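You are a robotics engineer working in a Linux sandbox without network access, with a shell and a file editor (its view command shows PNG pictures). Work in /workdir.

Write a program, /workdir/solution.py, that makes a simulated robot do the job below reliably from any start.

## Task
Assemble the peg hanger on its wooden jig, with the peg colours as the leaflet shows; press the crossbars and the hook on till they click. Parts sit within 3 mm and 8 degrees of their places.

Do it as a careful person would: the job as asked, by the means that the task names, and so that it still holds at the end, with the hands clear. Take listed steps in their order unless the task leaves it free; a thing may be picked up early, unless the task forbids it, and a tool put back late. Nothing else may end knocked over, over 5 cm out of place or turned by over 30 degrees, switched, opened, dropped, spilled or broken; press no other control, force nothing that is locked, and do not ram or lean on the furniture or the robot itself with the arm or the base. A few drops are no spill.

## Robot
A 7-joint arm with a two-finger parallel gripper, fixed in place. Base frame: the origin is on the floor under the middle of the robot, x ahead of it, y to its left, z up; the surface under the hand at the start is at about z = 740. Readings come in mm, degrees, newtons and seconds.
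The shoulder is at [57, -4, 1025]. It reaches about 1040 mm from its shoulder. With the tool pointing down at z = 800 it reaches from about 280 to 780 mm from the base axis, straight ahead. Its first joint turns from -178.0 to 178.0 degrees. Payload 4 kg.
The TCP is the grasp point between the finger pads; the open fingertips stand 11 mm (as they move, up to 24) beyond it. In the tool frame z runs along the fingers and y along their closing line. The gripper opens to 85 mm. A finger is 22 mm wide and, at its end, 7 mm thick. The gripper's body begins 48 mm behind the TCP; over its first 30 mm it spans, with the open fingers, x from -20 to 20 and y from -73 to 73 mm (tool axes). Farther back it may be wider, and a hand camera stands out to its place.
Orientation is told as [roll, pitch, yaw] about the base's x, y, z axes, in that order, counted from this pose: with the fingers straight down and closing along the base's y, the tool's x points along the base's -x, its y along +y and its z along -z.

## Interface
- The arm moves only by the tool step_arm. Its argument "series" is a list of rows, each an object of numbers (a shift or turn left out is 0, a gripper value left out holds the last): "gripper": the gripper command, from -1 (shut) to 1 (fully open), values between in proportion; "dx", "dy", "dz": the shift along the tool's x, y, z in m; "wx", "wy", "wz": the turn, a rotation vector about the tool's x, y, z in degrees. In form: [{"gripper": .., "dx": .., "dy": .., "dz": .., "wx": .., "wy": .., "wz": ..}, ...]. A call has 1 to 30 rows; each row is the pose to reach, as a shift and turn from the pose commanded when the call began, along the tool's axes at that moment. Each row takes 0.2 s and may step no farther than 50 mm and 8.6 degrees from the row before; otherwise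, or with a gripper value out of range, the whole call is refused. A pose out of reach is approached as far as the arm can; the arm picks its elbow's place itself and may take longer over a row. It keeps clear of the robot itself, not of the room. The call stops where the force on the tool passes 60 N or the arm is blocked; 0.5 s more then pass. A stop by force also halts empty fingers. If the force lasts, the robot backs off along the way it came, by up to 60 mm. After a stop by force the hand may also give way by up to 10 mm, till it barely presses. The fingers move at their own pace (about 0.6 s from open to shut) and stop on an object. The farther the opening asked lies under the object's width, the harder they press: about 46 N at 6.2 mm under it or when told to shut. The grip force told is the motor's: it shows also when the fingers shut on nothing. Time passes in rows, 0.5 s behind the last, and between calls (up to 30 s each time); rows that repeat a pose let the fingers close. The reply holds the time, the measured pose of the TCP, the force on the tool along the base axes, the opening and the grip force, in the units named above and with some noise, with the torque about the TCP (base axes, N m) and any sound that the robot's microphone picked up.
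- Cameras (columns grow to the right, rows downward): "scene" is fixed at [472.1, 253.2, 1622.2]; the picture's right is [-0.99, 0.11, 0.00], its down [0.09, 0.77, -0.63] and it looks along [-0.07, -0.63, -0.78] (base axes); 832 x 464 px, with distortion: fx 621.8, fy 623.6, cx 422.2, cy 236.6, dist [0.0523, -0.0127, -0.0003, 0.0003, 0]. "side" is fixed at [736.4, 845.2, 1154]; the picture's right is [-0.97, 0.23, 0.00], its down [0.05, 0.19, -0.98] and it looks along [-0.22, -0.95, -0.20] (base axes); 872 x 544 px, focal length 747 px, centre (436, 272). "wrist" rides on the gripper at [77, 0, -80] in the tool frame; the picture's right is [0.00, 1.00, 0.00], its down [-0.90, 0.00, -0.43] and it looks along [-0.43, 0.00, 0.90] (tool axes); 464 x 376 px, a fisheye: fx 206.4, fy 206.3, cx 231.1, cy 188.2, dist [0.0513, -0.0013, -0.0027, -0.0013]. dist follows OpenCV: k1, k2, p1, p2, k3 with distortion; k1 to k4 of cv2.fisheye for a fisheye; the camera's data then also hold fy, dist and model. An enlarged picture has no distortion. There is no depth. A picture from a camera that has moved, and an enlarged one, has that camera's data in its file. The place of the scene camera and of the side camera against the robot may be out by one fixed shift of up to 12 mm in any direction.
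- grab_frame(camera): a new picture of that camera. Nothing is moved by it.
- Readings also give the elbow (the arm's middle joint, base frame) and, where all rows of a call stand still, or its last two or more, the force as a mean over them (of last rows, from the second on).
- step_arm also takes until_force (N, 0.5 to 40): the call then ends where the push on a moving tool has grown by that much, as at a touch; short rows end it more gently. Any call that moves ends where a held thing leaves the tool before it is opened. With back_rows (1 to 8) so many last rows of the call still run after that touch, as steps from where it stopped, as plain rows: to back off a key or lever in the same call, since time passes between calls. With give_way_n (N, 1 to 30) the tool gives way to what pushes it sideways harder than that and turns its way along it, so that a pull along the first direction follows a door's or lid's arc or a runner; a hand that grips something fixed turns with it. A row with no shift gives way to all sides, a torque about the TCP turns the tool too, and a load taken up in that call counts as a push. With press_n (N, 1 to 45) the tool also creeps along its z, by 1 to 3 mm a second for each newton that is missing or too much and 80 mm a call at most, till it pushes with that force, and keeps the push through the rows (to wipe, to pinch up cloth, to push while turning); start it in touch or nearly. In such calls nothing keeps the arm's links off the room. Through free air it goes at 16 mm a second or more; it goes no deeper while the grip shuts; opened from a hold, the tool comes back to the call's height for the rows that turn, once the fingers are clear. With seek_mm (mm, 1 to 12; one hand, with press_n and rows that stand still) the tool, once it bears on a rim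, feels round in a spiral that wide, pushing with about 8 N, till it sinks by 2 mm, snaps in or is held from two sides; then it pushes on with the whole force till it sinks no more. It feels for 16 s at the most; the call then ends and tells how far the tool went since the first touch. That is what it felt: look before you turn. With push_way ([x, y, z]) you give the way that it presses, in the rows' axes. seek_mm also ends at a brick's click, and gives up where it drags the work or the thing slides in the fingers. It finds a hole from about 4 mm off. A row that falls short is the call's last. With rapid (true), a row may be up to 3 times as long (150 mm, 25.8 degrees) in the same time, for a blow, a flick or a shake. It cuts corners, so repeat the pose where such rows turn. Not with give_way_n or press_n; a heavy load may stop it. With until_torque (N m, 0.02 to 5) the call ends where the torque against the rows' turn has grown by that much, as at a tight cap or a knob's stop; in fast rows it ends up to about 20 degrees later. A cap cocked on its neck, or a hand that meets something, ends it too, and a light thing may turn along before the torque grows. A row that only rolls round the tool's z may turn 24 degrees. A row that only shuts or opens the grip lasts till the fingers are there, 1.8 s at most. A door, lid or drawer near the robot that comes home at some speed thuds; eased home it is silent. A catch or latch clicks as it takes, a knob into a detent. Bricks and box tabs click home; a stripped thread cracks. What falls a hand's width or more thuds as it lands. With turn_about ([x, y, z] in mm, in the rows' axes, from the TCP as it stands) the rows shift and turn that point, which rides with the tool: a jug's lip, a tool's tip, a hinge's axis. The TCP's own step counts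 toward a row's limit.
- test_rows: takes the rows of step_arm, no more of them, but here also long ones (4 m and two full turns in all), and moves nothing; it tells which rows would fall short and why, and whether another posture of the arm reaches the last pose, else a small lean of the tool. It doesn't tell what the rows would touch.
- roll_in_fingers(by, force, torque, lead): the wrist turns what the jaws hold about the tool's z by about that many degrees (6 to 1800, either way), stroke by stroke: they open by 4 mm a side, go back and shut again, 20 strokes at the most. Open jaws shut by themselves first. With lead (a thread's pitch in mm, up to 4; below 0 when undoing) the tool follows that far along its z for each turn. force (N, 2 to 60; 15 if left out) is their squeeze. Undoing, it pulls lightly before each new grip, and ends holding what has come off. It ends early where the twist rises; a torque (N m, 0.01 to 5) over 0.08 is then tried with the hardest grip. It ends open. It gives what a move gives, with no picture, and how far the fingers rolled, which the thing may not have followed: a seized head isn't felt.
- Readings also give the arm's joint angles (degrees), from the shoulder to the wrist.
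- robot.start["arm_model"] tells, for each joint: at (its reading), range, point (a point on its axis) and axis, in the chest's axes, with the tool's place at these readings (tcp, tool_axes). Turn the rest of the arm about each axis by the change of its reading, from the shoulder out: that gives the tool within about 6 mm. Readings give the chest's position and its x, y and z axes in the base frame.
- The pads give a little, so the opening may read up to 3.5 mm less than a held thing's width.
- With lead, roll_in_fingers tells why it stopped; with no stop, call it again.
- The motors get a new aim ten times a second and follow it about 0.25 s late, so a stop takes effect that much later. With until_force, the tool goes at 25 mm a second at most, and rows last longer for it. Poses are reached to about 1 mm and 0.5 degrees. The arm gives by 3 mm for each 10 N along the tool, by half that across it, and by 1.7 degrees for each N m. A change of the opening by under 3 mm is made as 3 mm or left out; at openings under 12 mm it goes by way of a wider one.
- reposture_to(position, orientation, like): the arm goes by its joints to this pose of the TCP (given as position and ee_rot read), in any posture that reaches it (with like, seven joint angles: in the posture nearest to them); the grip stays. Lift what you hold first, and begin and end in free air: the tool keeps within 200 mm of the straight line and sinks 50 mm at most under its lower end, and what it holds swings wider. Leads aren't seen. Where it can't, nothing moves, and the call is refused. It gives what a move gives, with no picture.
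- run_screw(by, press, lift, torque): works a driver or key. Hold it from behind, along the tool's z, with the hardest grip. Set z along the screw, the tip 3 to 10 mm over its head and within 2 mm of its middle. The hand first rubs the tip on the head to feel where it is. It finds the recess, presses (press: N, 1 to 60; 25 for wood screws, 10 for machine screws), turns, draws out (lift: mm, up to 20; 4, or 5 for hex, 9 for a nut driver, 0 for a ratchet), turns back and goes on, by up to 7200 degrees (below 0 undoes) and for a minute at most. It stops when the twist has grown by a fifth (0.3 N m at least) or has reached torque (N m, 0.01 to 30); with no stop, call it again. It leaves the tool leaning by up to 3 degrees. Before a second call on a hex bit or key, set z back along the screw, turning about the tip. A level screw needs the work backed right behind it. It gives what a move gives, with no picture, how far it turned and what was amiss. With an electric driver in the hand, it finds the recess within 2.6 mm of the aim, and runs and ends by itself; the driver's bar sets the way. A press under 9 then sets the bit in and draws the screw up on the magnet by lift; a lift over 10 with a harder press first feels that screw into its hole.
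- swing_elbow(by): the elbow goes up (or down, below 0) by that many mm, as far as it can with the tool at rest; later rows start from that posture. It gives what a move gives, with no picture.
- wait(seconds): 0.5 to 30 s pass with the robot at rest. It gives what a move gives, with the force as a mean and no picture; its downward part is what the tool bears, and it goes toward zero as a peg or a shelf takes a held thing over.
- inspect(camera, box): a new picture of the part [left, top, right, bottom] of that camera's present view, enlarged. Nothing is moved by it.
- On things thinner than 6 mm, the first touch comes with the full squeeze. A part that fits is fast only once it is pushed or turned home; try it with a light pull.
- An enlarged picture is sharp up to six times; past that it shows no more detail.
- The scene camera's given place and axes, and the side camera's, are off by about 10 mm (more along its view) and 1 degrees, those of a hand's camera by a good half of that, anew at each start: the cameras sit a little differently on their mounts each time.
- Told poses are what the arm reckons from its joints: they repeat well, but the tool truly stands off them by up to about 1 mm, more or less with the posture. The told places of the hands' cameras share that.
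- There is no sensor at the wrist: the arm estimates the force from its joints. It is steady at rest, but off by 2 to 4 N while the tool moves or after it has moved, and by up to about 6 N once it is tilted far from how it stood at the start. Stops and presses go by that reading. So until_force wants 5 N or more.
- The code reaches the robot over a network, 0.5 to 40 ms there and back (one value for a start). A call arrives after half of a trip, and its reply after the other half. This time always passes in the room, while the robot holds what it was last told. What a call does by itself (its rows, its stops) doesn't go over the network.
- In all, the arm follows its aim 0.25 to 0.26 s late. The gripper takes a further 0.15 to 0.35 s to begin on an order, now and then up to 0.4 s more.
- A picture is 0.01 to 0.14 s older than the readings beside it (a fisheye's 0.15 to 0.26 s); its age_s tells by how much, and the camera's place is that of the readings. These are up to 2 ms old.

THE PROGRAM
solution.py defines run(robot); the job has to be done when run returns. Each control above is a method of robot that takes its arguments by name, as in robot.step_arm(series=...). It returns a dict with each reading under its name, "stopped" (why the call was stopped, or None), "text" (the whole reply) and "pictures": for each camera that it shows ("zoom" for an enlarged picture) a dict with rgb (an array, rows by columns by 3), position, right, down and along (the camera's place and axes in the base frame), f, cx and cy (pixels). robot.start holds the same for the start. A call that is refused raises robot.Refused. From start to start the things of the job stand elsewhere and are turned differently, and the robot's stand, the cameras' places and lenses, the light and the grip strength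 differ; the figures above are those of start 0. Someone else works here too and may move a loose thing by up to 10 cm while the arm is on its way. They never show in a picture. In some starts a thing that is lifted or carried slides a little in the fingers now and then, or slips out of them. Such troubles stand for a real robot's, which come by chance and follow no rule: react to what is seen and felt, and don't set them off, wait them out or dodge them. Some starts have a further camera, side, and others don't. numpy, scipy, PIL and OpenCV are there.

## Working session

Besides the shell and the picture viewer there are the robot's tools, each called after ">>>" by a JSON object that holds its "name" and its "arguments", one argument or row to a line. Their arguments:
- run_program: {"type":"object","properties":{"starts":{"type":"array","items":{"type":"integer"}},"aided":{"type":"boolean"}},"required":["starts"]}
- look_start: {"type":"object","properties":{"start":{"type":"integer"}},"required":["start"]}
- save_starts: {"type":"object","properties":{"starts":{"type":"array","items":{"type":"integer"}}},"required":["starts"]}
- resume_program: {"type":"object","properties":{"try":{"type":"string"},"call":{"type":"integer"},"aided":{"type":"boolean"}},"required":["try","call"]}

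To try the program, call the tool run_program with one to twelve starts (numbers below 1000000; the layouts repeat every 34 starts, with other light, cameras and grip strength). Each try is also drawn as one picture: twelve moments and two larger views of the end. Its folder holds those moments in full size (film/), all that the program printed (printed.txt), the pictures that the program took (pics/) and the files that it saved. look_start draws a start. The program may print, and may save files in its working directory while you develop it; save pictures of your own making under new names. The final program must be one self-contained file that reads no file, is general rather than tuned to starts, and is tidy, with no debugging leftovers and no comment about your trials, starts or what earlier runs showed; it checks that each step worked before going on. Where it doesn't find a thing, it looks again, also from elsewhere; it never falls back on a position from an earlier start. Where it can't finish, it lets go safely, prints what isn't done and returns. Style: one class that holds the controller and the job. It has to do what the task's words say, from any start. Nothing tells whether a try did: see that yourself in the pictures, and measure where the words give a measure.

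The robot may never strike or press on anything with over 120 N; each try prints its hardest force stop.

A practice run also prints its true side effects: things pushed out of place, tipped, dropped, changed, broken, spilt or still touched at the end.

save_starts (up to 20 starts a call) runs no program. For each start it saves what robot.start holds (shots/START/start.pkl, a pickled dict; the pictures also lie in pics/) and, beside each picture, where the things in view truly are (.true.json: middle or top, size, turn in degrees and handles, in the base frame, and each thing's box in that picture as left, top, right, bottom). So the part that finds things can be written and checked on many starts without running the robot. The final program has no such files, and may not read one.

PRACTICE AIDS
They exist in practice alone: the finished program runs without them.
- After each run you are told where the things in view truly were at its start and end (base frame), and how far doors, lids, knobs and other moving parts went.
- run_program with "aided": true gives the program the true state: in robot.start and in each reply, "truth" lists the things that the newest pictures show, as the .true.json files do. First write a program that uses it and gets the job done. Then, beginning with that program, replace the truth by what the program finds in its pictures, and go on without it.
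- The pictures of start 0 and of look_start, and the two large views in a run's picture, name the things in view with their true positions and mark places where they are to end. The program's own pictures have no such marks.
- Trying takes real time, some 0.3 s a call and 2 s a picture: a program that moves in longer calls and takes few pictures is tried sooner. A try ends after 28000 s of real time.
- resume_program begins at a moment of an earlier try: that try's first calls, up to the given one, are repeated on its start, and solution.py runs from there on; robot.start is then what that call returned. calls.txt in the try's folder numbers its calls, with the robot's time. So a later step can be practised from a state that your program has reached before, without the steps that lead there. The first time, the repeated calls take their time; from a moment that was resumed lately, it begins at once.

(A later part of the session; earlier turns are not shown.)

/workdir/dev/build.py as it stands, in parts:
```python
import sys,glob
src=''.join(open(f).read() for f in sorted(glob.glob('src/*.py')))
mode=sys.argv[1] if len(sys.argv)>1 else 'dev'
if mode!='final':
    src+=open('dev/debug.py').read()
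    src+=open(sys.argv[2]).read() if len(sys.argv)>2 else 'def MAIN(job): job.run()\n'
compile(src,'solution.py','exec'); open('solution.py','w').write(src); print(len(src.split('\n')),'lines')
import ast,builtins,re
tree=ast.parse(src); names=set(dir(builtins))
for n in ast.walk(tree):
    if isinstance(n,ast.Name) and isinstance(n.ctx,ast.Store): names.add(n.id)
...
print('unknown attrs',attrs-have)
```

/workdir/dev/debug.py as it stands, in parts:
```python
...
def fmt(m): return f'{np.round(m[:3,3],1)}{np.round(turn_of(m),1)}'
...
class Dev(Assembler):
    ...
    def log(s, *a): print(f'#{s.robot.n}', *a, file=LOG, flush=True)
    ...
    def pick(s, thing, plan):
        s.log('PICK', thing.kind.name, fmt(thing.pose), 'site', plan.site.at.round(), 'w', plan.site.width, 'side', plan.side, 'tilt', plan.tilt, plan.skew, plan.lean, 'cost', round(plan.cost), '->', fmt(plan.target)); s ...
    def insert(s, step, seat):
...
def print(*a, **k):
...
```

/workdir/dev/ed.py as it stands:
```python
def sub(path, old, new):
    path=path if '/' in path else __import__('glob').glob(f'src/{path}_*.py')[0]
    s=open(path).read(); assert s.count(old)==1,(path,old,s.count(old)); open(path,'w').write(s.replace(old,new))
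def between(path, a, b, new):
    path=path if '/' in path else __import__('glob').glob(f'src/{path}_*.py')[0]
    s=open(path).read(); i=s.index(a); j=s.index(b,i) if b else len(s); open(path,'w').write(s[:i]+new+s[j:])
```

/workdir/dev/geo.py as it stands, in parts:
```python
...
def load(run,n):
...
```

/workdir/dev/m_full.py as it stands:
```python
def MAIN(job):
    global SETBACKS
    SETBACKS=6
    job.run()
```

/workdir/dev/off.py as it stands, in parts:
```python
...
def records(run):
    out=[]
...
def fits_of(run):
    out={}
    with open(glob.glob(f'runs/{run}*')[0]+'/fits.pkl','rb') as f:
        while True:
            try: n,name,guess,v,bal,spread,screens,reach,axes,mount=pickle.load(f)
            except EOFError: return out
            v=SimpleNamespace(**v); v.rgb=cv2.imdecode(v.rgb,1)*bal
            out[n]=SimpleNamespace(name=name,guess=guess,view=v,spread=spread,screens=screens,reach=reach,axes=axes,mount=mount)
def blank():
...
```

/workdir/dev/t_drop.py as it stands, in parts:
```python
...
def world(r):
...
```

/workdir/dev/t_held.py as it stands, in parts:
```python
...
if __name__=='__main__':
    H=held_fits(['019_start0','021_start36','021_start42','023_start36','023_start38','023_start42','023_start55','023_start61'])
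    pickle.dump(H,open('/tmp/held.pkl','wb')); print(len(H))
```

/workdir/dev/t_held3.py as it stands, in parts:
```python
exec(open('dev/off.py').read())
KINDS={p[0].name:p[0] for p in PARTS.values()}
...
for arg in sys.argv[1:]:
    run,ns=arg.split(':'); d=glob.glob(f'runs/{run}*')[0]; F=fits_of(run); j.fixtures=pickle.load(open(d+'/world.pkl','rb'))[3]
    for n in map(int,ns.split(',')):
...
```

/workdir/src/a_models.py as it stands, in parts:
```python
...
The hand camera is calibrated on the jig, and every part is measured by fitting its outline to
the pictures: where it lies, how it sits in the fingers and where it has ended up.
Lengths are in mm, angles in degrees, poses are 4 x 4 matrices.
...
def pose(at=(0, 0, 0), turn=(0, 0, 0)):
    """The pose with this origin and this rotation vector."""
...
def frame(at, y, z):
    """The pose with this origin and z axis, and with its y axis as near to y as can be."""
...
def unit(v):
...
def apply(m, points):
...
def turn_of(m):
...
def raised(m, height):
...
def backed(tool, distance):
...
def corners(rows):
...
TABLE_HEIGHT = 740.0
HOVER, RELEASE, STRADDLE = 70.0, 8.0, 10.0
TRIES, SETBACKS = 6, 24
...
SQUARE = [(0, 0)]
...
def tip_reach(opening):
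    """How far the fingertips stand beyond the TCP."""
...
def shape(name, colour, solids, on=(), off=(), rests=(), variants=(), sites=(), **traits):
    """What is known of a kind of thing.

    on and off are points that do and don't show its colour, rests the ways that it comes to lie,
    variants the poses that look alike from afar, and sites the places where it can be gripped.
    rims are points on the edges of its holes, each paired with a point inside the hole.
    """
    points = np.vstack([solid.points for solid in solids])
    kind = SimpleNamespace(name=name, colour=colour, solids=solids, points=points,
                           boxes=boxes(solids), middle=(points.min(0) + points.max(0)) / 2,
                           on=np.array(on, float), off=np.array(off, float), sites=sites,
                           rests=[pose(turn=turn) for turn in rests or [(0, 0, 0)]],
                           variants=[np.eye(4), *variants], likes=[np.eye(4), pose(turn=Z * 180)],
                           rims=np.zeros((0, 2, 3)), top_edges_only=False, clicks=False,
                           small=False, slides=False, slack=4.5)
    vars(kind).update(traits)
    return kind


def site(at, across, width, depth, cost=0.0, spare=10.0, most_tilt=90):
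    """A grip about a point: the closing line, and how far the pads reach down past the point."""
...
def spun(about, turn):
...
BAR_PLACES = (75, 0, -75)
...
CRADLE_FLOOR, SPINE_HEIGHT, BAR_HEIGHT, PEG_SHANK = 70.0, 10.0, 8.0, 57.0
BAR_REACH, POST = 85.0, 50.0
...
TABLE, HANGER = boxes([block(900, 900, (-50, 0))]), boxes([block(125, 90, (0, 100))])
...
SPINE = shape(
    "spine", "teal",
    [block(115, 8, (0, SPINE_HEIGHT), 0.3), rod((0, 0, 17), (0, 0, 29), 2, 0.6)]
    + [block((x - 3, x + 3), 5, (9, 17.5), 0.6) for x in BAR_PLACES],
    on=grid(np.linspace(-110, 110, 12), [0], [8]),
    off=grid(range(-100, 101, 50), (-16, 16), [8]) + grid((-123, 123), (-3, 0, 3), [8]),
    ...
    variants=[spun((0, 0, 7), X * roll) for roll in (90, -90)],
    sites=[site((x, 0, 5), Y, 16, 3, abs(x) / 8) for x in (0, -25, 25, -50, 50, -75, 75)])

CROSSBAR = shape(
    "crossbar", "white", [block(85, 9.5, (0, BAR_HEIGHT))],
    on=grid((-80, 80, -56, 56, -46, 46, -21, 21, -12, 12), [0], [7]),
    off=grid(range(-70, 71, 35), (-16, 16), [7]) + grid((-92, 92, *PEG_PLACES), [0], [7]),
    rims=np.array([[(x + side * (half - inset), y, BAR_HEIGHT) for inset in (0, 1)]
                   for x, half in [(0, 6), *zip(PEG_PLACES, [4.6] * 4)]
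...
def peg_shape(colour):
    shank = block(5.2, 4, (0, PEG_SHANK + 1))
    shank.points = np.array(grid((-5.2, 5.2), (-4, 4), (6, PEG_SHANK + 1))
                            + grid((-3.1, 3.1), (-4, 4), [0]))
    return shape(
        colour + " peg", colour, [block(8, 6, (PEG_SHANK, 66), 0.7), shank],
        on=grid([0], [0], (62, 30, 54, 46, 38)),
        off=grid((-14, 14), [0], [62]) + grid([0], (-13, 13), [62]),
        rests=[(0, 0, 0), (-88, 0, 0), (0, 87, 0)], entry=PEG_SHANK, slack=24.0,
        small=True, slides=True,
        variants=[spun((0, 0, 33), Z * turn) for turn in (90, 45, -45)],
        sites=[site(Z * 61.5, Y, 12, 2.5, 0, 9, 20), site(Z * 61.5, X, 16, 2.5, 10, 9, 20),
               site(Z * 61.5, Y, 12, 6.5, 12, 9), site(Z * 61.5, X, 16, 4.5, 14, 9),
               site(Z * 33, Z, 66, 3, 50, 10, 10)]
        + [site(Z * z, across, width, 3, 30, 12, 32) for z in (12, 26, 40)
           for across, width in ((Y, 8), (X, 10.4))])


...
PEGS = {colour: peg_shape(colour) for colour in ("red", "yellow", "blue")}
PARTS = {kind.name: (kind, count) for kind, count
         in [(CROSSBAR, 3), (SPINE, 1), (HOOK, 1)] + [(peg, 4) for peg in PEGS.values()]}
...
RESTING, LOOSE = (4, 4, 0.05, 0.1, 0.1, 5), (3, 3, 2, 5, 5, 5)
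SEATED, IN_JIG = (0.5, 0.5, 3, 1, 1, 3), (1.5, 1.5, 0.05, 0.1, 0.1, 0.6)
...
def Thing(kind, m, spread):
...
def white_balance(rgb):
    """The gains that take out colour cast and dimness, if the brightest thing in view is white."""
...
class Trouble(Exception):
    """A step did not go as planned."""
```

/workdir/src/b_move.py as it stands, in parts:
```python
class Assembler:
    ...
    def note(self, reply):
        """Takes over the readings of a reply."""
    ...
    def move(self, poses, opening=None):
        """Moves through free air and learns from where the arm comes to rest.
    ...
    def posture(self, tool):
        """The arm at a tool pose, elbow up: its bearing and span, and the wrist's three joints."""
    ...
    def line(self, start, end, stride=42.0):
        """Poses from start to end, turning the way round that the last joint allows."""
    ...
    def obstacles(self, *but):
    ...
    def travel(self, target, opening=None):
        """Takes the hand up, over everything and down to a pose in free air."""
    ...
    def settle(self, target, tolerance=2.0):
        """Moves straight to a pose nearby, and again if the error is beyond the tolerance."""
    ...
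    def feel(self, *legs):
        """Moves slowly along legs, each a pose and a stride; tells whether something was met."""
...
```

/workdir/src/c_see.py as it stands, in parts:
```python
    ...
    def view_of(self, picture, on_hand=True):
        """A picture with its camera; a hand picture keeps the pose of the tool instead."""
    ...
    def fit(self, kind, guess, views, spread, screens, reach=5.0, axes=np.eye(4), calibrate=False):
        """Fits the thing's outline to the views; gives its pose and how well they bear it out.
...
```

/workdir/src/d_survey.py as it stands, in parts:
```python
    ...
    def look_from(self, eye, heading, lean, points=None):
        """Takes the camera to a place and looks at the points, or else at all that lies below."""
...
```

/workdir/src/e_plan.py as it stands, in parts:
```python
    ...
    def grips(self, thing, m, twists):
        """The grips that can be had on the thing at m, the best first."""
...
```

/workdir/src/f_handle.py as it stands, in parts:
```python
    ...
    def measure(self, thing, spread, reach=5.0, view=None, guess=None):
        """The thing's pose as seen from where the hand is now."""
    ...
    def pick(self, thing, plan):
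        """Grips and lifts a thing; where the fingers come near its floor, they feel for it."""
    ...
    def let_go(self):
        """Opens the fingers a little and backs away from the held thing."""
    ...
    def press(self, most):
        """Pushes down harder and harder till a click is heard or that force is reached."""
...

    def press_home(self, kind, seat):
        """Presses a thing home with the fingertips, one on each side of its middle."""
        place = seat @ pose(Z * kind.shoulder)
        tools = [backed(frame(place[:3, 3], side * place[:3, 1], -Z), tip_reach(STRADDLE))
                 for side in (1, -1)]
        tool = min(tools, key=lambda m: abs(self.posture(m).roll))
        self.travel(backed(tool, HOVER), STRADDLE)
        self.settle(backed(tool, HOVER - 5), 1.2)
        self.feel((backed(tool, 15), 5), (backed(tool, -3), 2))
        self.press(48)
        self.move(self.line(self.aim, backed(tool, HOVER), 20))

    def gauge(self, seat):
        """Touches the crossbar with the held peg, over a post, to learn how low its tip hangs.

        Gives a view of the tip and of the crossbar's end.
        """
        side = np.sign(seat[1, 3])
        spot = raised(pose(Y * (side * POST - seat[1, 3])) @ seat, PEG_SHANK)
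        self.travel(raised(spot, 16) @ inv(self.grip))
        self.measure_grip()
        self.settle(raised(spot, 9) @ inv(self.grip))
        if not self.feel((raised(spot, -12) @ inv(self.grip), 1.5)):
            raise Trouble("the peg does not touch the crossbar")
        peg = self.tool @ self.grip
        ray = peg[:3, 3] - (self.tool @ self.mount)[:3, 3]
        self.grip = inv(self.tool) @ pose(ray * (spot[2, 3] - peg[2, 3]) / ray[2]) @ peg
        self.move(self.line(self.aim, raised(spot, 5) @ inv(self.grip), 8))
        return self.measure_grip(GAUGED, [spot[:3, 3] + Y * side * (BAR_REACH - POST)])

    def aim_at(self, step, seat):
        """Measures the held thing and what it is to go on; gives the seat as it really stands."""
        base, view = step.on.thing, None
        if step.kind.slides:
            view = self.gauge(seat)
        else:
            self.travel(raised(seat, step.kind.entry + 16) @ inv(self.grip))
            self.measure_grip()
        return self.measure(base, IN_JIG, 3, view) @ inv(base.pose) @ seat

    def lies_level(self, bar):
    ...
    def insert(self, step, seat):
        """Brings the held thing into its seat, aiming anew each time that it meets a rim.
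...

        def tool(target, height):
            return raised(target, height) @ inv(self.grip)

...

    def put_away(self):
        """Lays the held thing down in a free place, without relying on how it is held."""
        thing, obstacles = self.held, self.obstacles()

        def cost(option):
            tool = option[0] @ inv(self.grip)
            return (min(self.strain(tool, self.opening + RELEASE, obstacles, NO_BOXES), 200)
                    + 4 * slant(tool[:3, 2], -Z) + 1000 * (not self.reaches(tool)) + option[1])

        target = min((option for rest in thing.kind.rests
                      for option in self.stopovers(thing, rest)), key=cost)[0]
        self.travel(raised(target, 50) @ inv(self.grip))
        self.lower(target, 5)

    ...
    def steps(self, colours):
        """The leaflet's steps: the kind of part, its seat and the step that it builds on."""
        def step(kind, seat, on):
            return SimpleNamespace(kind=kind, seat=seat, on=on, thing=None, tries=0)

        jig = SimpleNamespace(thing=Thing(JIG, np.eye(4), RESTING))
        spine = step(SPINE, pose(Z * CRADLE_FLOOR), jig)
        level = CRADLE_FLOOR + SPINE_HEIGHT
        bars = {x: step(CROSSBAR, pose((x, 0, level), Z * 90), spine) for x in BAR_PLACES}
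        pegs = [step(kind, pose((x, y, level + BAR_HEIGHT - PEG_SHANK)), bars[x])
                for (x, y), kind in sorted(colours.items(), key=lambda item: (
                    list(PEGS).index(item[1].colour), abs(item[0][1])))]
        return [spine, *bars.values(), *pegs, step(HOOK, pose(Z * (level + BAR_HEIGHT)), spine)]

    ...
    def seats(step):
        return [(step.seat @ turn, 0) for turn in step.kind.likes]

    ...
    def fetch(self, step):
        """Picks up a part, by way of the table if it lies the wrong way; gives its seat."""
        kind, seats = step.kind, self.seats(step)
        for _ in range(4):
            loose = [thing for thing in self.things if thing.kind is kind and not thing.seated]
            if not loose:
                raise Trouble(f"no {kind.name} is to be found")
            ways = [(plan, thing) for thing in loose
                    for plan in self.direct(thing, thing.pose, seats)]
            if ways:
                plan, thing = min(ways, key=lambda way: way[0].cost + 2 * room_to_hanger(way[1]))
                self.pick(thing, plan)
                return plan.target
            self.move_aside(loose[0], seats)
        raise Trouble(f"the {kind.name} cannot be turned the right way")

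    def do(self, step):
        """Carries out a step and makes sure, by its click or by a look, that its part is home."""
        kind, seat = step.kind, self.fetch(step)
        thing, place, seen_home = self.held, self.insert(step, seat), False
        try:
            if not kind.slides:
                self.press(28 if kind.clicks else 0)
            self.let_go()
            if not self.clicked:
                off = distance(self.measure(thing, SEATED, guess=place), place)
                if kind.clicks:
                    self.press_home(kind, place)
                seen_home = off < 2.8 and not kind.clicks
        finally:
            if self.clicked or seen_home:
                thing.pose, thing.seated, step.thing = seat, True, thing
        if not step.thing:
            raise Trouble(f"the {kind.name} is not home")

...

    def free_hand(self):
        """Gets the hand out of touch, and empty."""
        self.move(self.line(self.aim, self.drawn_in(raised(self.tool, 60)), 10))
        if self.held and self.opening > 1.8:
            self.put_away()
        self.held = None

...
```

View /workdir/v/a.png

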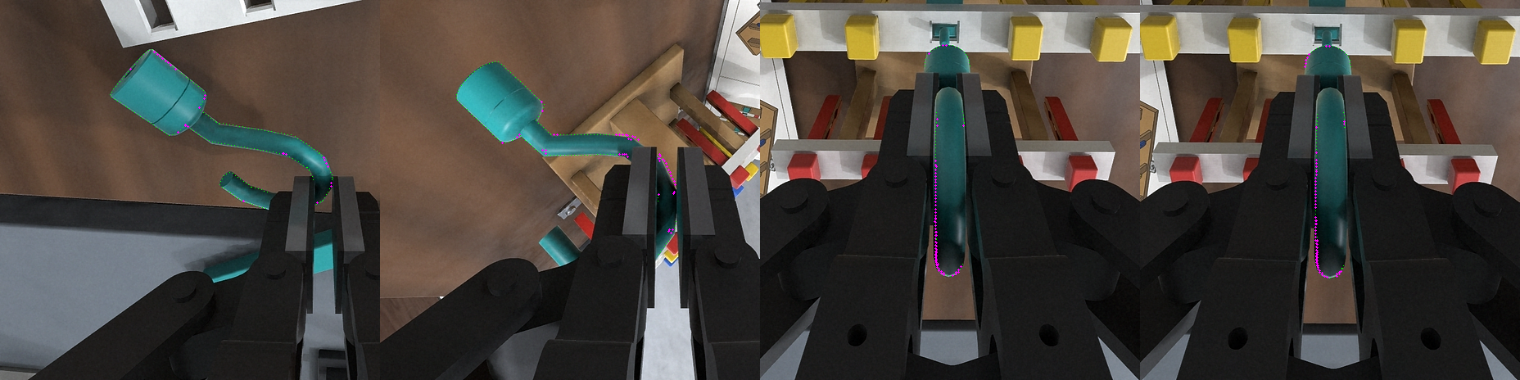

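```bash
cd /workdir && cat > /tmp/e2.py <<'EOF'
exec(open('dev/ed.py').read())
sub('a','HOVER, RELEASE, STRADDLE = 70.0, 8.0, 10.0','HOVER, RELEASE = 70.0, 8.0')
sub('a','small=False, slides=False, slack=4.5)','small=False, drop=0.0, straddle=10.0)')
sub('a','''    rims are points on the edges of its holes, each paired with a point inside the hole.
''','''    rims are points on the edges of its holes, each paired with a point inside the hole.
    entry and drop are the heights over its seat at which it enters and is let go. Fingertips
    that are straddle apart can press on it at the height of its shoulder.
''')
sub('a','for x in (0, -25, 25, -50, 50, -75, 75)])','for x in (0, -25, 25, -45, 45, -75, 75)])')
between('a','        rests=[(0, 0, 0), (-88, 0, 0)','        + [site(Z * z, across','''        rests=[(0, 0, 0), (-88, 0, 0), (0, 87, 0)], small=True,
        entry=PEG_SHANK, drop=20.0, straddle=0.0, shoulder=66.0,
        variants=[spun((0, 0, 33), Z * turn) for turn in (90, 45, -45)]
        + [spun((0, 0, 33), 180 * unit(axis)) for axis in (X, X + Y)],
        sites=[site(Z * 61.5, Y, 12, 14.5, 0, 9, 20), site(Z * 61.5, X, 16, 14.5, 10, 9, 20),
               site(Z * 61.5, Y, 12, 6.5, 22, 9), site(Z * 61.5, X, 16, 4.5, 24, 9),
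               site(Z * 61.5, Y, 12, 2.5, 35, 9, 20), site(Z * 33, Z, 66, 3, 60, 10, 10)]
''')
sub('a','site(Z * z, across, width, 3, 30, 12, 32)','site(Z * z, across, width, 3, 40, 12, 32)')
between('f','    def press_home','    def gauge','''    def press_home(self, kind, seat):
        """Pushes a thing down into its seat with the fingertips, hard if it has to click."""
        place = seat @ pose(Z * kind.shoulder)
        tools = [backed(frame(place[:3, 3], side * place[:3, 1], -Z), tip_reach(kind.straddle))
                 for side in (1, -1)]
        tool = min(tools, key=lambda m: abs(self.posture(m).roll))
        self.travel(backed(tool, HOVER), kind.straddle)
        self.settle(backed(tool, HOVER - 5), 1.2)
        self.feel((backed(tool, 15 + kind.drop), 5), (backed(tool, -3 if kind.clicks else 1), 2))
        self.press(48 if kind.clicks else 0)
        self.move(self.line(self.aim, backed(tool, HOVER), 20))

''')
sub('f','if step.kind.slides:','if step.kind.drop:')
between('f','        def tool(target, height):','    def put_away','''        def tool(height):
            return raised(target, height) @ inv(self.grip)

        def enters(depth):
            return not self.feel((tool(kind.entry - depth), 1.2)) and (
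                abs(seat[1, 3]) < POST or self.lies_level(step.on.thing))

        for miss in ((0, 0), (0, 0), (1, 0), (-1, 0), (0, 1), (0, -1)):
            target = pose((*miss, 0)) @ self.aim_at(step, seat)
            self.settle(tool(kind.entry + 4), 1.0)
            self.clicked = False
            if all(enters(depth) for depth in ((2.5,) if abs(seat[1, 3]) < POST else (1.4, 3.6))):
                self.feel((tool(kind.drop + 5), 3), (tool(kind.drop or -2.5), 1.5))
                if self.clicked or (self.tool @ self.grip)[2, 3] - target[2, 3] < kind.drop + 4.5:
                    return target
            self.move(self.line(self.aim, tool(kind.entry + 16), 3))
        raise Trouble(f"the {kind.name} does not go into its seat")

    def reseat(self, spine, m):
        """Lifts the hanger, whose spine has shifted to m, and sets it back into the cradles."""
        seat = spine.pose
        plans = self.plans(spine, self.grips(spine, m, SQUARE), [(seat, 0)])
        if not plans:
            raise Trouble("there is no way to take the hanger")
        try:
            spine.pose, spine.spread = m, LOOSE
            self.pick(spine, plans[0])
            self.settle(raised(seat, 14) @ inv(self.grip), 1.0)
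            self.feel((raised(seat, -2.5) @ inv(self.grip), 1.5))
            self.press(0)
        finally:
            if self.held:
                self.let_go()
            spine.pose = seat

''')
sub('f','list(PEGS).index(item[1].colour), abs(item[0][1])))]','list(PEGS).index(item[1].colour), item[0][1]))]')
sub('f','return [(step.seat @ turn, 0) for turn in step.kind.likes]','return [(raised(step.seat, step.kind.drop) @ turn, 0) for turn in step.kind.likes]')
sub('f','                return plan.target\n','                return raised(plan.target, -kind.drop)\n')
between('f','    def do(self','    def free_hand','''    def height_over(self, thing, place):
        return self.measure(thing, SEATED, guess=place)[2, 3] - place[2, 3]

    def do(self, step):
        """Carries out a step and makes sure, by its click or by a look, that its part is home."""
        kind, seat = step.kind, self.fetch(step)
        thing, place, seen_home = self.held, self.insert(step, seat), False
        try:
            if not kind.drop:
                self.press(28 if kind.clicks else 0)
            self.let_go()
            if not self.clicked:
                seen_home = self.height_over(thing, place) < 3 and not kind.clicks
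                if not seen_home and kind is not SPINE:
                    self.press_home(kind, place)
                    seen_home = not kind.clicks and self.height_over(thing, place) < 4.5
        finally:
            if self.clicked or seen_home:
                thing.pose, thing.seated, step.thing = seat, True, thing
        if not step.thing:
            raise Trouble(f"the {kind.name} is not home")

    def review(self, steps):
        """Looks at the hanger from several sides, sets it right and strikes out parts astray."""
        def locate(thing, reach):
            m, support = self.fit(thing.kind, thing.pose, views, LOOSE, self.obstacles(thing), reach)
            points = thing.kind.points
            return m, support, norm(apply(m, points) - apply(thing.pose, points), axis=1).mean()

        spine, joined = steps[0].thing, any(step.thing and step.kind.clicks for step in steps)
        if not spine:
            return
        for attempt in range(4):
            views = [self.look_from(eye, heading, lean, corners(HANGER)[0]) for eye, heading, lean in (
                ((-70, 30, 345), 0, 15), ((0, 20, 345), 90, 20), ((70, 30, 345), 180, 15))]
            m, support, off = locate(spine, 9)
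            if not joined or (support > 0.3 and off < 2.5):
                break
            if attempt == 3 or support < 0.3:
                raise Trouble("the hanger is out of the jig")
            self.reseat(spine, m)
        for step in steps:
            if step.thing and (step.kind.drop or not joined):
                _, support, off = locate(step.thing, 3)
                if support < 0.2 or off > 5:
                    print(f"a {step.kind.name} is out of its seat")
                    step.thing.seated, step.thing = False, None

''')
EOF
python /tmp/e2.py; python dev/build.py dev dev/m_full.py; grep -n "slides\|slack\|STRADDLE" src/*.py; grep -n "REVIEW" -A8 runs/023_start38/log.txt | cut -c1-150 | head -60
```

```text
1568 lines
unknown names set()
unknown attrs set()
src/f_handle.py:32:            slides = [pose(shift) @ spun(pads, axes[:3, 1] * turn) @ expected
src/f_handle.py:35:            fits = [self.fit(kind, slid, [view], SLID, NO_BOXES, 6, axes) for slid in slides]
60:#53 REVIEW
61-#53 SURVEY
62-#54  step7 g85 [329.9 96.2 224.6] psi 90 lean 25 err [-0.1 0.2 -0.4] 0.2 F [-2 1 0] op 84.8  
63-#56  step7 g85 [366.5 -66.5 224.6] psi 90 lean 25 err [-0.2 0.6 -0.4] 0.2 F [-2 0 0] op 85.2  
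64-#58  step8 g85 [200.6 -33.4 225.1] psi 90 lean 25 err [0.6 0.6 0.2] 0.2 F [-3 0 0] op 84.8  
65-#60  step7 g85 [129.7 105.6 225] psi 90 lean 25 err [-0.3 -0.4 0.1] 0.2 F [0 1 -2] op 84.8  
66-#62  step9 g85 [-40.3 -35.1 224.6] psi 90 lean 25 err [-0.3 -1.1 -0.3] 0.1 F [-1 0 0] op 85.2  
67-#64  step7 g85 [-110.3 106.1 224.6] psi 90 lean 25 err [-0.3 0.1 -0.3] 0.1 F [1 2 -1] op 84.8  
68-#66  step9 g85 [-199.7 -83.5 224.5] psi 90 lean 25 err [0.3 0.5 -0.4] 0.1 F [-1 0 0] op 85.2  
--
306:#260 REVIEW
307-#261  step19 g85 [-16.2 30.7 247.3] psi -0 lean 15 err [0.1 0.7 -0.5] 0.3 F [0 0 0] op 85.2  
308-#263  step20 g85 [-0.4 64.9 243.3] psi 90 lean 20 err [-0.4 -0.1 -0.2] 0.3 F [1 2 2] op 85.2  
309-#265  step20 g85 [16 30.1 247.3] psi 180 lean 15 err [-0.3 0.1 -0.5] 0.2 F [1 -1 1] op 85.2  
310-#266  fit191 red peg v3 sup 0.82 [74.7 -32.8 32.2][-0 0 -0.2] d [-0.3 0.2 1.2] [-0 0 -0.2]
311-#266  fit192 red peg v3 sup 0.78 [74.6 33 32.1][-0 0.1 0.2] d [-0.3 0 1.1] [-0 0.1 0.2]
312-#266 SURVEY
313-#267  step21 g85 [330.1 95.7 225.5] psi 90 lean 25 err [0.1 -0.3 0.5] 0.2 F [0 2 1] op 85.2  
314-#269  step7 g85 [366.8 -67.5 224.9] psi 90 lean 25 err [0 -0.4 -0.1] 0.0 F [-1 1 -1] op 85.2  
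--
388:#334 REVIEW
389-#335  step19 g85 [-15.9 30 248] psi -0 lean 15 err [0.4 -0 0.2] 0.1 F [1 1 0] op 85.2  
390-#337  step20 g85 [-0.3 65.1 243.6] psi 90 lean 20 err [-0.3 0.1 0.1] 0.3 F [1 1 1] op 85.2  
391-#339  step20 g85 [16.7 30.1 247.3] psi 180 lean 15 err [0.3 0.1 -0.5] 0.1 F [0 1 1] op 85.2  
392-#340  fit357 red peg v3 sup 0.00 [75 -33 31][0 0 0] d [0 0 0] [0 0 0]
393-PRINT a red peg is out of its seat
394-#340  fit358 red peg v3 sup 0.00 [75 33 31][0 0 0] d [0 0 0] [0 0 0]
395-PRINT a red peg is out of its seat
396-#340 SURVEY
--
559:#426 REVIEW
560-#426 SURVEY
561-#427  step20 g85 [330.4 95.6 225.1] psi 90 lean 25 err [0.4 -0.4 0.1] 0.3 F [-1 0 1] op 85.2  
562-#429  step7 g85 [367 -67.5 224.5] psi 90 lean 25 err [0.3 -0.4 -0.5] 0.3 F [-2 1 0] op 85.2  
563-#431  step8 g85 [199.5 -34.5 224.9] psi 90 lean 25 err [-0.5 -0.5 -0] 0.2 F [-1 1 1] op 85.2  
564-#433  step7 g85 [129.8 105.9 224.7] psi 90 lean 25 err [-0.2 -0.1 -0.2] 0.2 F [-1 1 1] op 85.2  
565-#435  step9 g85 [-40.2 -34.1 224.8] psi 90 lean 25 err [-0.2 -0.1 -0.1] 0.1 F [-1 1 2] op 85.2  
566-#437  step7 g85 [-110.1 106.2 224.9] psi 90 lean 25 err [-0.1 0.2 -0] 0.1 F [-1 3 1] op 85.2  
567-#439  step9 g85 [-200 -84 224.9] psi 90 lean 25 err [-0 -0 -0] 0.1 F [0 1 0] op 85.2  
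--
709:#500 REVIEW
710-#500 SURVEY
711-#501  step20 g85 [330.2 95.9 225] psi 90 lean 25 err [0.2 -0 0] 0.3 F [-1 0 2] op 85.2  
712-#503  step7 g85 [365.9 -66.9 224.4] psi 90 lean 25 err [-0.8 0.2 -0.6] 0.4 F [0 1 1] op 85.2  
713-#505  step8 g85 [200 -34 224.9] psi 90 lean 25 err [0 0 -0] 0.2 F [-2 1 2] op 85.2  
714-#507  step7 g85 [129.8 105.5 224.8] psi 90 lean 25 err [-0.2 -0.5 -0.1] 0.2 F [-2 0 2] op 85.2  
715-#509  step9 g85 [-40 -34 224.4] psi 90 lean 25 err [-0 0 -0.5] 0.1 F [0 0 1] op 85.2  
716-#511  step7 g85 [-109.8 105.4 225.4] psi 90 lean 25 err [0.2 -0.6 0.5] 0.2 F [-1 1 3] op 85.2  
717-#513  step9 g85 [-199.9 -83.2 224.3] psi 90 lean 25 err [0.1 0.8 -0.6] 0.2 F [-2 0 2] op 85.2  
```

```bash
cd /workdir && python - <<'EOF'
exec(open('dev/ed.py').read())
sub('f','''            points = thing.kind.points
            return m, support, norm(apply(m, points) - apply(thing.pose, points), axis=1).mean()''','''            shifts = apply(m, thing.kind.on) - apply(thing.pose, thing.kind.on)
            return m, support, norm(shifts, axis=1).mean()''')
EOF
cat >> dev/off.py <<'EOF'
def replay(run):
    """job with the run's world, and a function giving the view of an inspect call"""
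    d=glob.glob(f'runs/{run}*')[0]; W=pickle.load(open(d+'/world.pkl','rb')); j=blank(); j.origin,j.mount,j.shoulder=W[5:]
    j.table,j.leaflet,j.rack,j.fixtures,T=W[:5]; j.things=[Thing(PARTS[n][0],m,RESTING) for n,m in T]; R=records(d)
    first=next(o for n,k,o in R if n=='inspect'); j.balance=white_balance(cv2.imdecode(first['pictures']['zoom']['rgb'],1).astype(np.float32))
    def view(n):
        assert R[n][0]=='inspect',R[n][0]
        j.note(next(o for nm,k,o in R[n::-1] if nm!='inspect')); p=R[n][2]['pictures']['zoom']
        return j.view_of(dict(p,rgb=cv2.imdecode(p['rgb'],1)))
    return j,view,R
EOF
cat > /tmp/t.py <<'EOF'
exec(open('dev/off.py').read())
import re
ims=[]
for run in ['023_start36','023_start38','023_start42','023_start55','023_start61']:
    j,view,R=replay(run); log=open(glob.glob(f'runs/{run}*')[0]+'/log.txt').read().split('\n')
    j.things=[Thing(CROSSBAR,pose((x,0,80),Z*90),RESTING) for x in BAR_PLACES]
    for k,l in enumerate(log):
        if 'REVIEW' in l and 'step' in log[k+1]:
            ns=[int(re.match(r'#(\d+)',x)[1])+1 for x in log[k+1:k+4] if 'step' in x]
            try: V=[view(n) for n in ns]
            except AssertionError: continue
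            m,s=j.fit(SPINE,pose(Z*70),V,LOOSE,j.obstacles(),9); print(run,ns,round(s,2),m[:3,3],turn_of(m))
EOF
python /tmp/t.py
```

```text
023_start36 [423, 425, 427] 0.9 [ 0.26 -0.38 67.89] [ 1.62 -1.05  0.13]
023_start36 [483, 485, 487] 0.75 [-0.09 -0.32 68.91] [ 0.82  0.4  -0.09]
023_start38 [262, 264, 266] 0.98 [-0.56  0.06 69.88] [-0.01 -0.02  0.09]
023_start38 [336, 338, 340] 0.39 [  3.65 -19.29  72.02] [-5.38  0.71 11.37]
023_start42 [251, 253, 255] 0.97 [-0.04 -0.28 70.77] [ 0.2   0.41 -0.08]
023_start42 [342, 344, 346] 0.68 [-0.99 -7.24 74.64] [-5.59 -1.51  1.89]
023_start42 [404, 406, 408] 0.0 [ 0.  0. 70.] [0. 0. 0.]
023_start42 [468, 470, 472] 0.0 [ 0.  0. 70.] [0. 0. 0.]
023_start42 [532, 534, 536] 0.0 [ 0.  0. 70.] [0. 0. 0.]
023_start55 [215, 217, 219] 0.74 [ -9.04 -22.69  71.44] [-2.43 -3.15 11.18]
023_start61 [327, 329, 331] 0.98 [-1.84 -4.28 71.1 ] [-0.52  0.62  2.16]
023_start61 [429, 431, 433] 0.98 [-1.68 -4.32 69.58] [ 0.84 -0.32  2.4 ]
```

```bash
cd /workdir && python - <<'EOF'
exec(open('dev/ed.py').read())
between('f','    def reseat','    def put_away','''    def reseat(self, spine, m):
        """Lifts the hanger, whose spine has shifted to m, and sets it back into the cradles."""
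        seat, places = spine.pose, [(thing, thing.pose) for thing in self.things if thing.seated]
        try:
            for thing, place in places:
                thing.pose, thing.spread = m @ inv(seat) @ place, LOOSE
            grips = self.grips(spine, m, SQUARE)
            if not grips:
                raise Trouble("there is no way to take the hanger")
            self.pick(spine, grips[0])
            self.settle(raised(seat, 16) @ inv(self.grip), 1.0)
            self.feel((raised(seat, -6) @ inv(self.grip), 1.5))
            self.press(0)
        finally:
            if self.held:
                self.let_go()
            for thing, place in places:
                thing.pose = place

''')
between('f','        def locate(thing, reach):','        spine, joined','''        def locate(thing, *shifts):
            m, support = max((self.fit(thing.kind, shift @ thing.pose, views, LOOSE,
                                       self.obstacles(thing), 3 + len(shifts))
                              for shift in (np.eye(4), *shifts)), key=lambda result: result[1])
            errors = (apply(m, thing.kind.on) - apply(thing.pose, thing.kind.on)) * (1, 1, 0.6)
            return m, support, norm(errors, axis=1).mean()

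''')
sub('f','''locate(spine, 9)''','''locate(spine, *(pose(Y * y, Z * turn) for y in (-12, 0, 12)
                                              for turn in (-6, 6)))''')
sub('f','locate(step.thing, 3)','locate(step.thing)')
sub('dev/debug.py',"'->', fmt(plan.target))","'->', fmt(getattr(plan, 'target', np.eye(4))))")
sub('dev/debug.py',"    def review(s","    def reseat(s, *a): s.log('RESEAT'); super().reseat(*a)\n    def review(s")
EOF
python dev/build.py dev dev/m_full.py; du -sh runs; df -h . | tail -1
```

```text
1574 lines
unknown names set()
unknown attrs set()
2.2G	runs
/dev/vda        252G  3.9G   78G   5% /
```

>>> {"name": "run_program", "arguments": {
  "starts": [205,207,209,210,211,213]
}}

```text
start 205: the program ran to its end; ended at 406 s after 234 calls; force stops 0; side effects: none; picture: runs/024_start205/film.png
truly, at the start (base frame, mm): hanger spine middle [742.0, -298.0, 754.0], turned 121.0 degrees; red peg middle [237.0, -590.0, 779.0], turned -135.0 degrees; red peg middle [237.0, -534.0, 779.0], turned -135.0 degrees; red peg middle [209.0, -675.0, 779.0], turned -135.0 degrees; red peg middle [209.0, -619.0, 779.0], turned -135.0 degrees; yellow peg middle [152.0, -619.0, 779.0], turned -135.0 degrees; yellow peg middle [294.0, -590.0, 779.0], turned -135.0 degrees; yellow peg middle [209.0, -562.0, 779.0], turned -135.0 degrees; yellow peg middle [237.0, -647.0, 779.0], turned -135.0 degrees; blue peg middle [265.0, -619.0, 779.0], turned -135.0 degrees; blue peg middle [181.0, -590.0, 779.0], turned -135.0 degrees; blue peg middle [265.0, -562.0, 779.0], turned -135.0 degrees; blue peg middle [181.0, -647.0, 779.0], turned -135.0 degrees; white crossbar middle [520.0, -355.0, 744.0], turned -132.0 degrees; white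 crossbar middle [559.0, -289.0, 744.0], turned -118.0 degrees; white crossbar middle [586.0, -235.0, 744.0], turned -136.0 degrees
truly, at the end (base frame, mm): hanger spine middle [432.0, -467.0, 824.0], turned 45.0 degrees; red peg middle [237.0, -590.0, 779.0], turned -135.0 degrees; red peg middle [237.0, -534.0, 779.0], turned -135.0 degrees; red peg middle [209.0, -675.0, 779.0], turned -135.0 degrees; red peg middle [209.0, -619.0, 779.0], turned -135.0 degrees; yellow peg middle [152.0, -619.0, 779.0], turned -135.0 degrees; yellow peg middle [294.0, -590.0, 779.0], turned -135.0 degrees; yellow peg middle [209.0, -562.0, 779.0], turned -135.0 degrees; yellow peg middle [237.0, -647.0, 779.0], turned -135.0 degrees; blue peg middle [265.0, -619.0, 779.0], turned -135.0 degrees; blue peg middle [181.0, -590.0, 779.0], turned -135.0 degrees; blue peg middle [265.0, -562.0, 779.0], turned -135.0 degrees; blue peg middle [181.0, -647.0, 779.0], turned -135.0 degrees; white crossbar middle [520.0, -355.0, 744.0], turned -132.0 degrees; white crossbar middle [485.0, -414.0, 824.0], turned -135.0 degrees; white crossbar middle [432.0, -467.0, 824.0], turned -135.0 degrees
there is no way to take the crossbar
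there is no way to take the crossbar
there is no way to take the crossbar
there is no way to take the crossbar
there is no way to take the crossbar
there is no way to take the crossbar
Not done: crossbar, red peg, red peg, red peg, red peg, yellow peg, yellow peg, yellow peg, yellow peg, blue peg, blue peg, blue peg, blue peg, hook
calls 234 cpu 49 clock 406.2

start 207: the program ran to its end; ended at 1101 s after 669 calls; force stops 0; side effects: none; picture: runs/024_start207/film.png
truly, at the start (base frame, mm): hanger spine middle [809.0, -162.0, 754.0], turned 124.0 degrees; red peg middle [343.0, -484.0, 779.0], turned -135.0 degrees; red peg middle [343.0, -428.0, 779.0], turned -135.0 degrees; red peg middle [315.0, -569.0, 779.0], turned -135.0 degrees; red peg middle [315.0, -513.0, 779.0], turned -135.0 degrees; yellow peg middle [258.0, -513.0, 779.0], turned -135.0 degrees; yellow peg middle [400.0, -484.0, 779.0], turned -135.0 degrees; yellow peg middle [315.0, -456.0, 779.0], turned -135.0 degrees; yellow peg middle [343.0, -541.0, 779.0], turned -135.0 degrees; blue peg middle [371.0, -513.0, 779.0], turned -135.0 degrees; blue peg middle [287.0, -484.0, 779.0], turned -135.0 degrees; blue peg middle [371.0, -456.0, 779.0], turned -135.0 degrees; blue peg middle [287.0, -541.0, 779.0], turned -135.0 degrees; white crossbar middle [616.0, -201.0, 744.0], turned 37.0 degrees; white crossbar middle [690.0, -185.0, 744.0], turned -138.0 degrees; white crossbar middle [779.0, -218.0, 744.0], turned -135.0 degrees
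truly, at the end (base frame, mm): hanger spine middle [538.0, -360.0, 824.0], turned 45.0 degrees; red peg middle [568.0, -284.0, 805.0], turned -134.0 degrees; red peg middle [543.0, -259.0, 805.0], turned -135.0 degrees; red peg middle [639.0, -355.0, 805.0], turned -135.0 degrees; red peg middle [614.0, -331.0, 805.0], turned -135.0 degrees; yellow peg middle [586.0, -408.0, 805.0], turned -136.0 degrees; yellow peg middle [490.0, -312.0, 805.0], turned -135.0 degrees; yellow peg middle [515.0, -337.0, 805.0], turned -135.0 degrees; yellow peg middle [562.0, -384.0, 805.0], turned -135.0 degrees; blue peg middle [462.0, -390.0, 805.0], turned -135.0 degrees; blue peg middle [509.0, -437.0, 805.0], turned -135.0 degrees; blue peg middle [437.0, -365.0, 805.0], turned -135.0 degrees; blue peg middle [533.0, -461.0, 805.0], turned -135.0 degrees; white crossbar middle [591.0, -307.0, 824.0], turned 45.0 degrees; white crossbar middle [538.0, -360.0, 824.0], turned -135.0 degrees; white crossbar middle [485.0, -413.0, 824.0], turned -135.0 degrees
the hook does not go into its seat
the hook does not go into its seat
the hook does not go into its seat
The hanger is assembled.
calls 669 cpu 54 clock 1100.8

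start 209: the program ran to its end; ended at 1479 s after 945 calls; force stops 0; side effects: none; picture: runs/024_start209/film.png
truly, at the start (base frame, mm): hanger spine middle [655.0, -220.0, 754.0], turned -42.0 degrees; red peg middle [237.0, -590.0, 779.0], turned -135.0 degrees; red peg middle [237.0, -534.0, 779.0], turned -135.0 degrees; red peg middle [209.0, -675.0, 779.0], turned -135.0 degrees; red peg middle [209.0, -619.0, 779.0], turned -135.0 degrees; yellow peg middle [152.0, -619.0, 779.0], turned -135.0 degrees; yellow peg middle [294.0, -590.0, 779.0], turned -135.0 degrees; yellow peg middle [209.0, -562.0, 779.0], turned -135.0 degrees; yellow peg middle [237.0, -647.0, 779.0], turned -135.0 degrees; blue peg middle [265.0, -619.0, 779.0], turned -135.0 degrees; blue peg middle [181.0, -590.0, 779.0], turned -135.0 degrees; blue peg middle [265.0, -562.0, 779.0], turned -135.0 degrees; blue peg middle [181.0, -647.0, 779.0], turned -135.0 degrees; white crossbar middle [523.0, -334.0, 744.0], turned -146.0 degrees; white crossbar middle [586.0, -291.0, 744.0], turned -134.0 degrees; white crossbar middle [620.0, -265.0, 744.0], turned -137.0 degrees
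truly, at the end (base frame, mm): hanger spine middle [432.0, -467.0, 824.0], turned -135.0 degrees; red peg middle [508.0, -437.0, 805.0], turned -135.0 degrees; red peg middle [462.0, -390.0, 805.0], turned -135.0 degrees; red peg middle [437.0, -365.0, 805.0], turned -135.0 degrees; red peg middle [534.0, -462.0, 805.0], turned -135.0 degrees; yellow peg middle [384.0, -419.0, 805.0], turned -136.0 degrees; yellow peg middle [409.0, -443.0, 805.0], turned -135.0 degrees; yellow peg middle [455.0, -490.0, 805.0], turned -135.0 degrees; yellow peg middle [480.0, -515.0, 805.0], turned -135.0 degrees; blue peg middle [355.0, -497.0, 805.0], turned -134.0 degrees; blue peg middle [403.0, -543.0, 805.0], turned -132.0 degrees; blue peg middle [605.0, -193.0, 773.0], turned -135.0 degrees; blue peg middle [428.0, -567.0, 805.0], turned -135.0 degrees; white crossbar middle [485.0, -414.0, 824.0], turned -135.0 degrees; white crossbar middle [379.0, -520.0, 824.0], turned -134.0 degrees; white crossbar middle [432.0, -467.0, 824.0], turned -135.0 degrees
the blue peg does not go into its seat
the blue peg does not go into its seat
the blue peg does not go into its seat
the blue peg does not go into its seat
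the blue peg does not go into its seat
the blue peg does not go into its seat
Not done: blue peg, hook
calls 945 cpu 90 clock 1479.3

start 210: the program ran to its end; ended at 785 s after 446 calls; force stops 0; side effects: none; picture: runs/024_start210/film.png
truly, at the start (base frame, mm): hanger spine middle [747.0, -115.0, 754.0], turned 119.0 degrees; red peg middle [272.0, -484.0, 779.0], turned -135.0 degrees; red peg middle [272.0, -428.0, 779.0], turned -135.0 degrees; red peg middle [244.0, -569.0, 779.0], turned -135.0 degrees; red peg middle [244.0, -513.0, 779.0], turned -135.0 degrees; yellow peg middle [188.0, -513.0, 779.0], turned -135.0 degrees; yellow peg middle [329.0, -484.0, 779.0], turned -135.0 degrees; yellow peg middle [244.0, -456.0, 779.0], turned -135.0 degrees; yellow peg middle [272.0, -541.0, 779.0], turned -135.0 degrees; blue peg middle [301.0, -513.0, 779.0], turned -135.0 degrees; blue peg middle [216.0, -484.0, 779.0], turned -135.0 degrees; blue peg middle [301.0, -456.0, 779.0], turned -135.0 degrees; blue peg middle [216.0, -541.0, 779.0], turned -135.0 degrees; white crossbar middle [371.0, -300.0, 744.0], turned -30.0 degrees; white crossbar middle [578.0, -217.0, 744.0], turned 85.0 degrees; white crossbar middle [661.0, -166.0, 744.0], turned -135.0 degrees
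truly, at the end (base frame, mm): hanger spine middle [467.0, -361.0, 824.0], turned 45.0 degrees; red peg middle [497.0, -284.0, 805.0], turned -135.0 degrees; red peg middle [473.0, -260.0, 805.0], turned -135.0 degrees; red peg middle [569.0, -356.0, 805.0], turned -136.0 degrees; red peg middle [544.0, -331.0, 805.0], turned -135.0 degrees; yellow peg middle [515.0, -409.0, 805.0], turned -135.0 degrees; yellow peg middle [420.0, -312.0, 805.0], turned -135.0 degrees; yellow peg middle [444.0, -337.0, 805.0], turned -135.0 degrees; yellow peg middle [491.0, -384.0, 805.0], turned -135.0 degrees; blue peg middle [391.0, -391.0, 805.0], turned -135.0 degrees; blue peg middle [438.0, -437.0, 805.0], turned -135.0 degrees; blue peg middle [366.0, -366.0, 805.0], turned -135.0 degrees; blue peg middle [463.0, -462.0, 805.0], turned -136.0 degrees; white crossbar middle [467.0, -361.0, 824.0], turned 45.0 degrees; white crossbar middle [520.0, -308.0, 824.0], turned 45.0 degrees; white crossbar middle [414.0, -414.0, 824.0], turned -135.0 degrees
the hook cannot be made out in the fingers
The hanger is assembled.
calls 446 cpu 56 clock 785.4

start 211: the program ran to its end; ended at 759 s after 430 calls; force stops 0; side effects: none; picture: runs/024_start211/film.png
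truly, at the start (base frame, mm): hanger spine middle [632.0, -194.0, 754.0], turned -43.0 degrees; red peg middle [202.0, -555.0, 779.0], turned -135.0 degrees; red peg middle [202.0, -498.0, 779.0], turned -135.0 degrees; red peg middle [173.0, -640.0, 779.0], turned -135.0 degrees; red peg middle [173.0, -583.0, 779.0], turned -135.0 degrees; yellow peg middle [117.0, -583.0, 779.0], turned -135.0 degrees; yellow peg middle [258.0, -555.0, 779.0], turned -135.0 degrees; yellow peg middle [173.0, -527.0, 779.0], turned -135.0 degrees; yellow peg middle [202.0, -612.0, 779.0], turned -135.0 degrees; blue peg middle [230.0, -583.0, 779.0], turned -135.0 degrees; blue peg middle [145.0, -555.0, 779.0], turned -135.0 degrees; blue peg middle [230.0, -527.0, 779.0], turned -135.0 degrees; blue peg middle [145.0, -612.0, 779.0], turned -135.0 degrees; white crossbar middle [515.0, -310.0, 744.0], turned -114.0 degrees; white crossbar middle [435.0, -213.0, 744.0], turned -53.0 degrees; white crossbar middle [597.0, -241.0, 744.0], turned -127.0 degrees
truly, at the end (base frame, mm): hanger spine middle [396.0, -432.0, 824.0], turned -135.0 degrees; red peg middle [473.0, -402.0, 805.0], turned -135.0 degrees; red peg middle [426.0, -356.0, 805.0], turned -135.0 degrees; red peg middle [401.0, -330.0, 805.0], turned -133.0 degrees; red peg middle [498.0, -426.0, 805.0], turned -135.0 degrees; yellow peg middle [348.0, -384.0, 805.0], turned -135.0 degrees; yellow peg middle [373.0, -408.0, 805.0], turned -134.0 degrees; yellow peg middle [420.0, -455.0, 805.0], turned -135.0 degrees; yellow peg middle [444.0, -480.0, 805.0], turned -135.0 degrees; blue peg middle [367.0, -509.0, 805.0], turned -135.0 degrees; blue peg middle [391.0, -533.0, 805.0], turned -135.0 degrees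; blue peg middle [320.0, -461.0, 805.0], turned -135.0 degrees; blue peg middle [295.0, -437.0, 805.0], turned -135.0 degrees; white crossbar middle [449.0, -379.0, 824.0], turned -135.0 degrees; white crossbar middle [343.0, -485.0, 824.0], turned -135.0 degrees; white crossbar middle [396.0, -432.0, 824.0], turned -135.0 degrees
The hanger is assembled.
calls 430 cpu 53 clock 758.7

start 213: the program ran to its end; ended at 889 s after 570 calls; force stops 0; side effects: ph yellow2 on the floor; picture: runs/024_start213/film.png
truly, at the start (base frame, mm): hanger spine middle [641.0, -248.0, 754.0], turned 117.0 degrees; red peg middle [237.0, -590.0, 779.0], turned -135.0 degrees; red peg middle [237.0, -534.0, 779.0], turned -135.0 degrees; red peg middle [209.0, -675.0, 779.0], turned -135.0 degrees; red peg middle [209.0, -619.0, 779.0], turned -135.0 degrees; yellow peg middle [152.0, -619.0, 779.0], turned -135.0 degrees; yellow peg middle [294.0, -590.0, 779.0], turned -135.0 degrees; yellow peg middle [209.0, -562.0, 779.0], turned -135.0 degrees; yellow peg middle [237.0, -647.0, 779.0], turned -135.0 degrees; blue peg middle [265.0, -619.0, 779.0], turned -135.0 degrees; blue peg middle [181.0, -590.0, 779.0], turned -135.0 degrees; blue peg middle [265.0, -562.0, 779.0], turned -135.0 degrees; blue peg middle [181.0, -647.0, 779.0], turned -135.0 degrees; white crossbar middle [346.0, -388.0, 744.0], turned 153.0 degrees; white crossbar middle [586.0, -315.0, 744.0], turned -127.0 degrees; white crossbar middle [468.0, -305.0, 744.0], turned 63.0 degrees
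truly, at the end (base frame, mm): hanger spine middle [432.0, -467.0, 824.0], turned 45.0 degrees; red peg middle [508.0, -437.0, 805.0], turned -133.0 degrees; red peg middle [461.0, -391.0, 805.0], turned -136.0 degrees; red peg middle [437.0, -366.0, 805.0], turned -136.0 degrees; red peg middle [533.0, -462.0, 805.0], turned -135.0 degrees; yellow peg middle [408.0, -444.0, 805.0], turned -135.0 degrees; yellow peg middle [150.0, -715.0, 5.0], turned 143.0 degrees; yellow peg middle [455.0, -491.0, 805.0], turned -136.0 degrees; yellow peg middle [480.0, -515.0, 805.0], turned -132.0 degrees; blue peg middle [265.0, -619.0, 779.0], turned -135.0 degrees; blue peg middle [181.0, -590.0, 779.0], turned -135.0 degrees; blue peg middle [265.0, -562.0, 779.0], turned -135.0 degrees; blue peg middle [181.0, -647.0, 779.0], turned -135.0 degrees; white crossbar middle [432.0, -467.0, 824.0], turned 45.0 degrees; white crossbar middle [379.0, -520.0, 824.0], turned -135.0 degrees; white crossbar middle [485.0, -414.0, 824.0], turned 45.0 degrees
the arm was stopped on its way (stopped in row 6: the held thing left the tool; the commanded pose is now the measured one)
the arm was stopped on its way (stopped in row 6: the held thing left the tool; the commanded pose is now the measured one)
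no yellow peg is to be found
no yellow peg is to be found
no yellow peg is to be found
no yellow peg is to be found
Not done: yellow peg, blue peg, blue peg, blue peg, blue peg, hook
calls 570 cpu 58 clock 888.8
```

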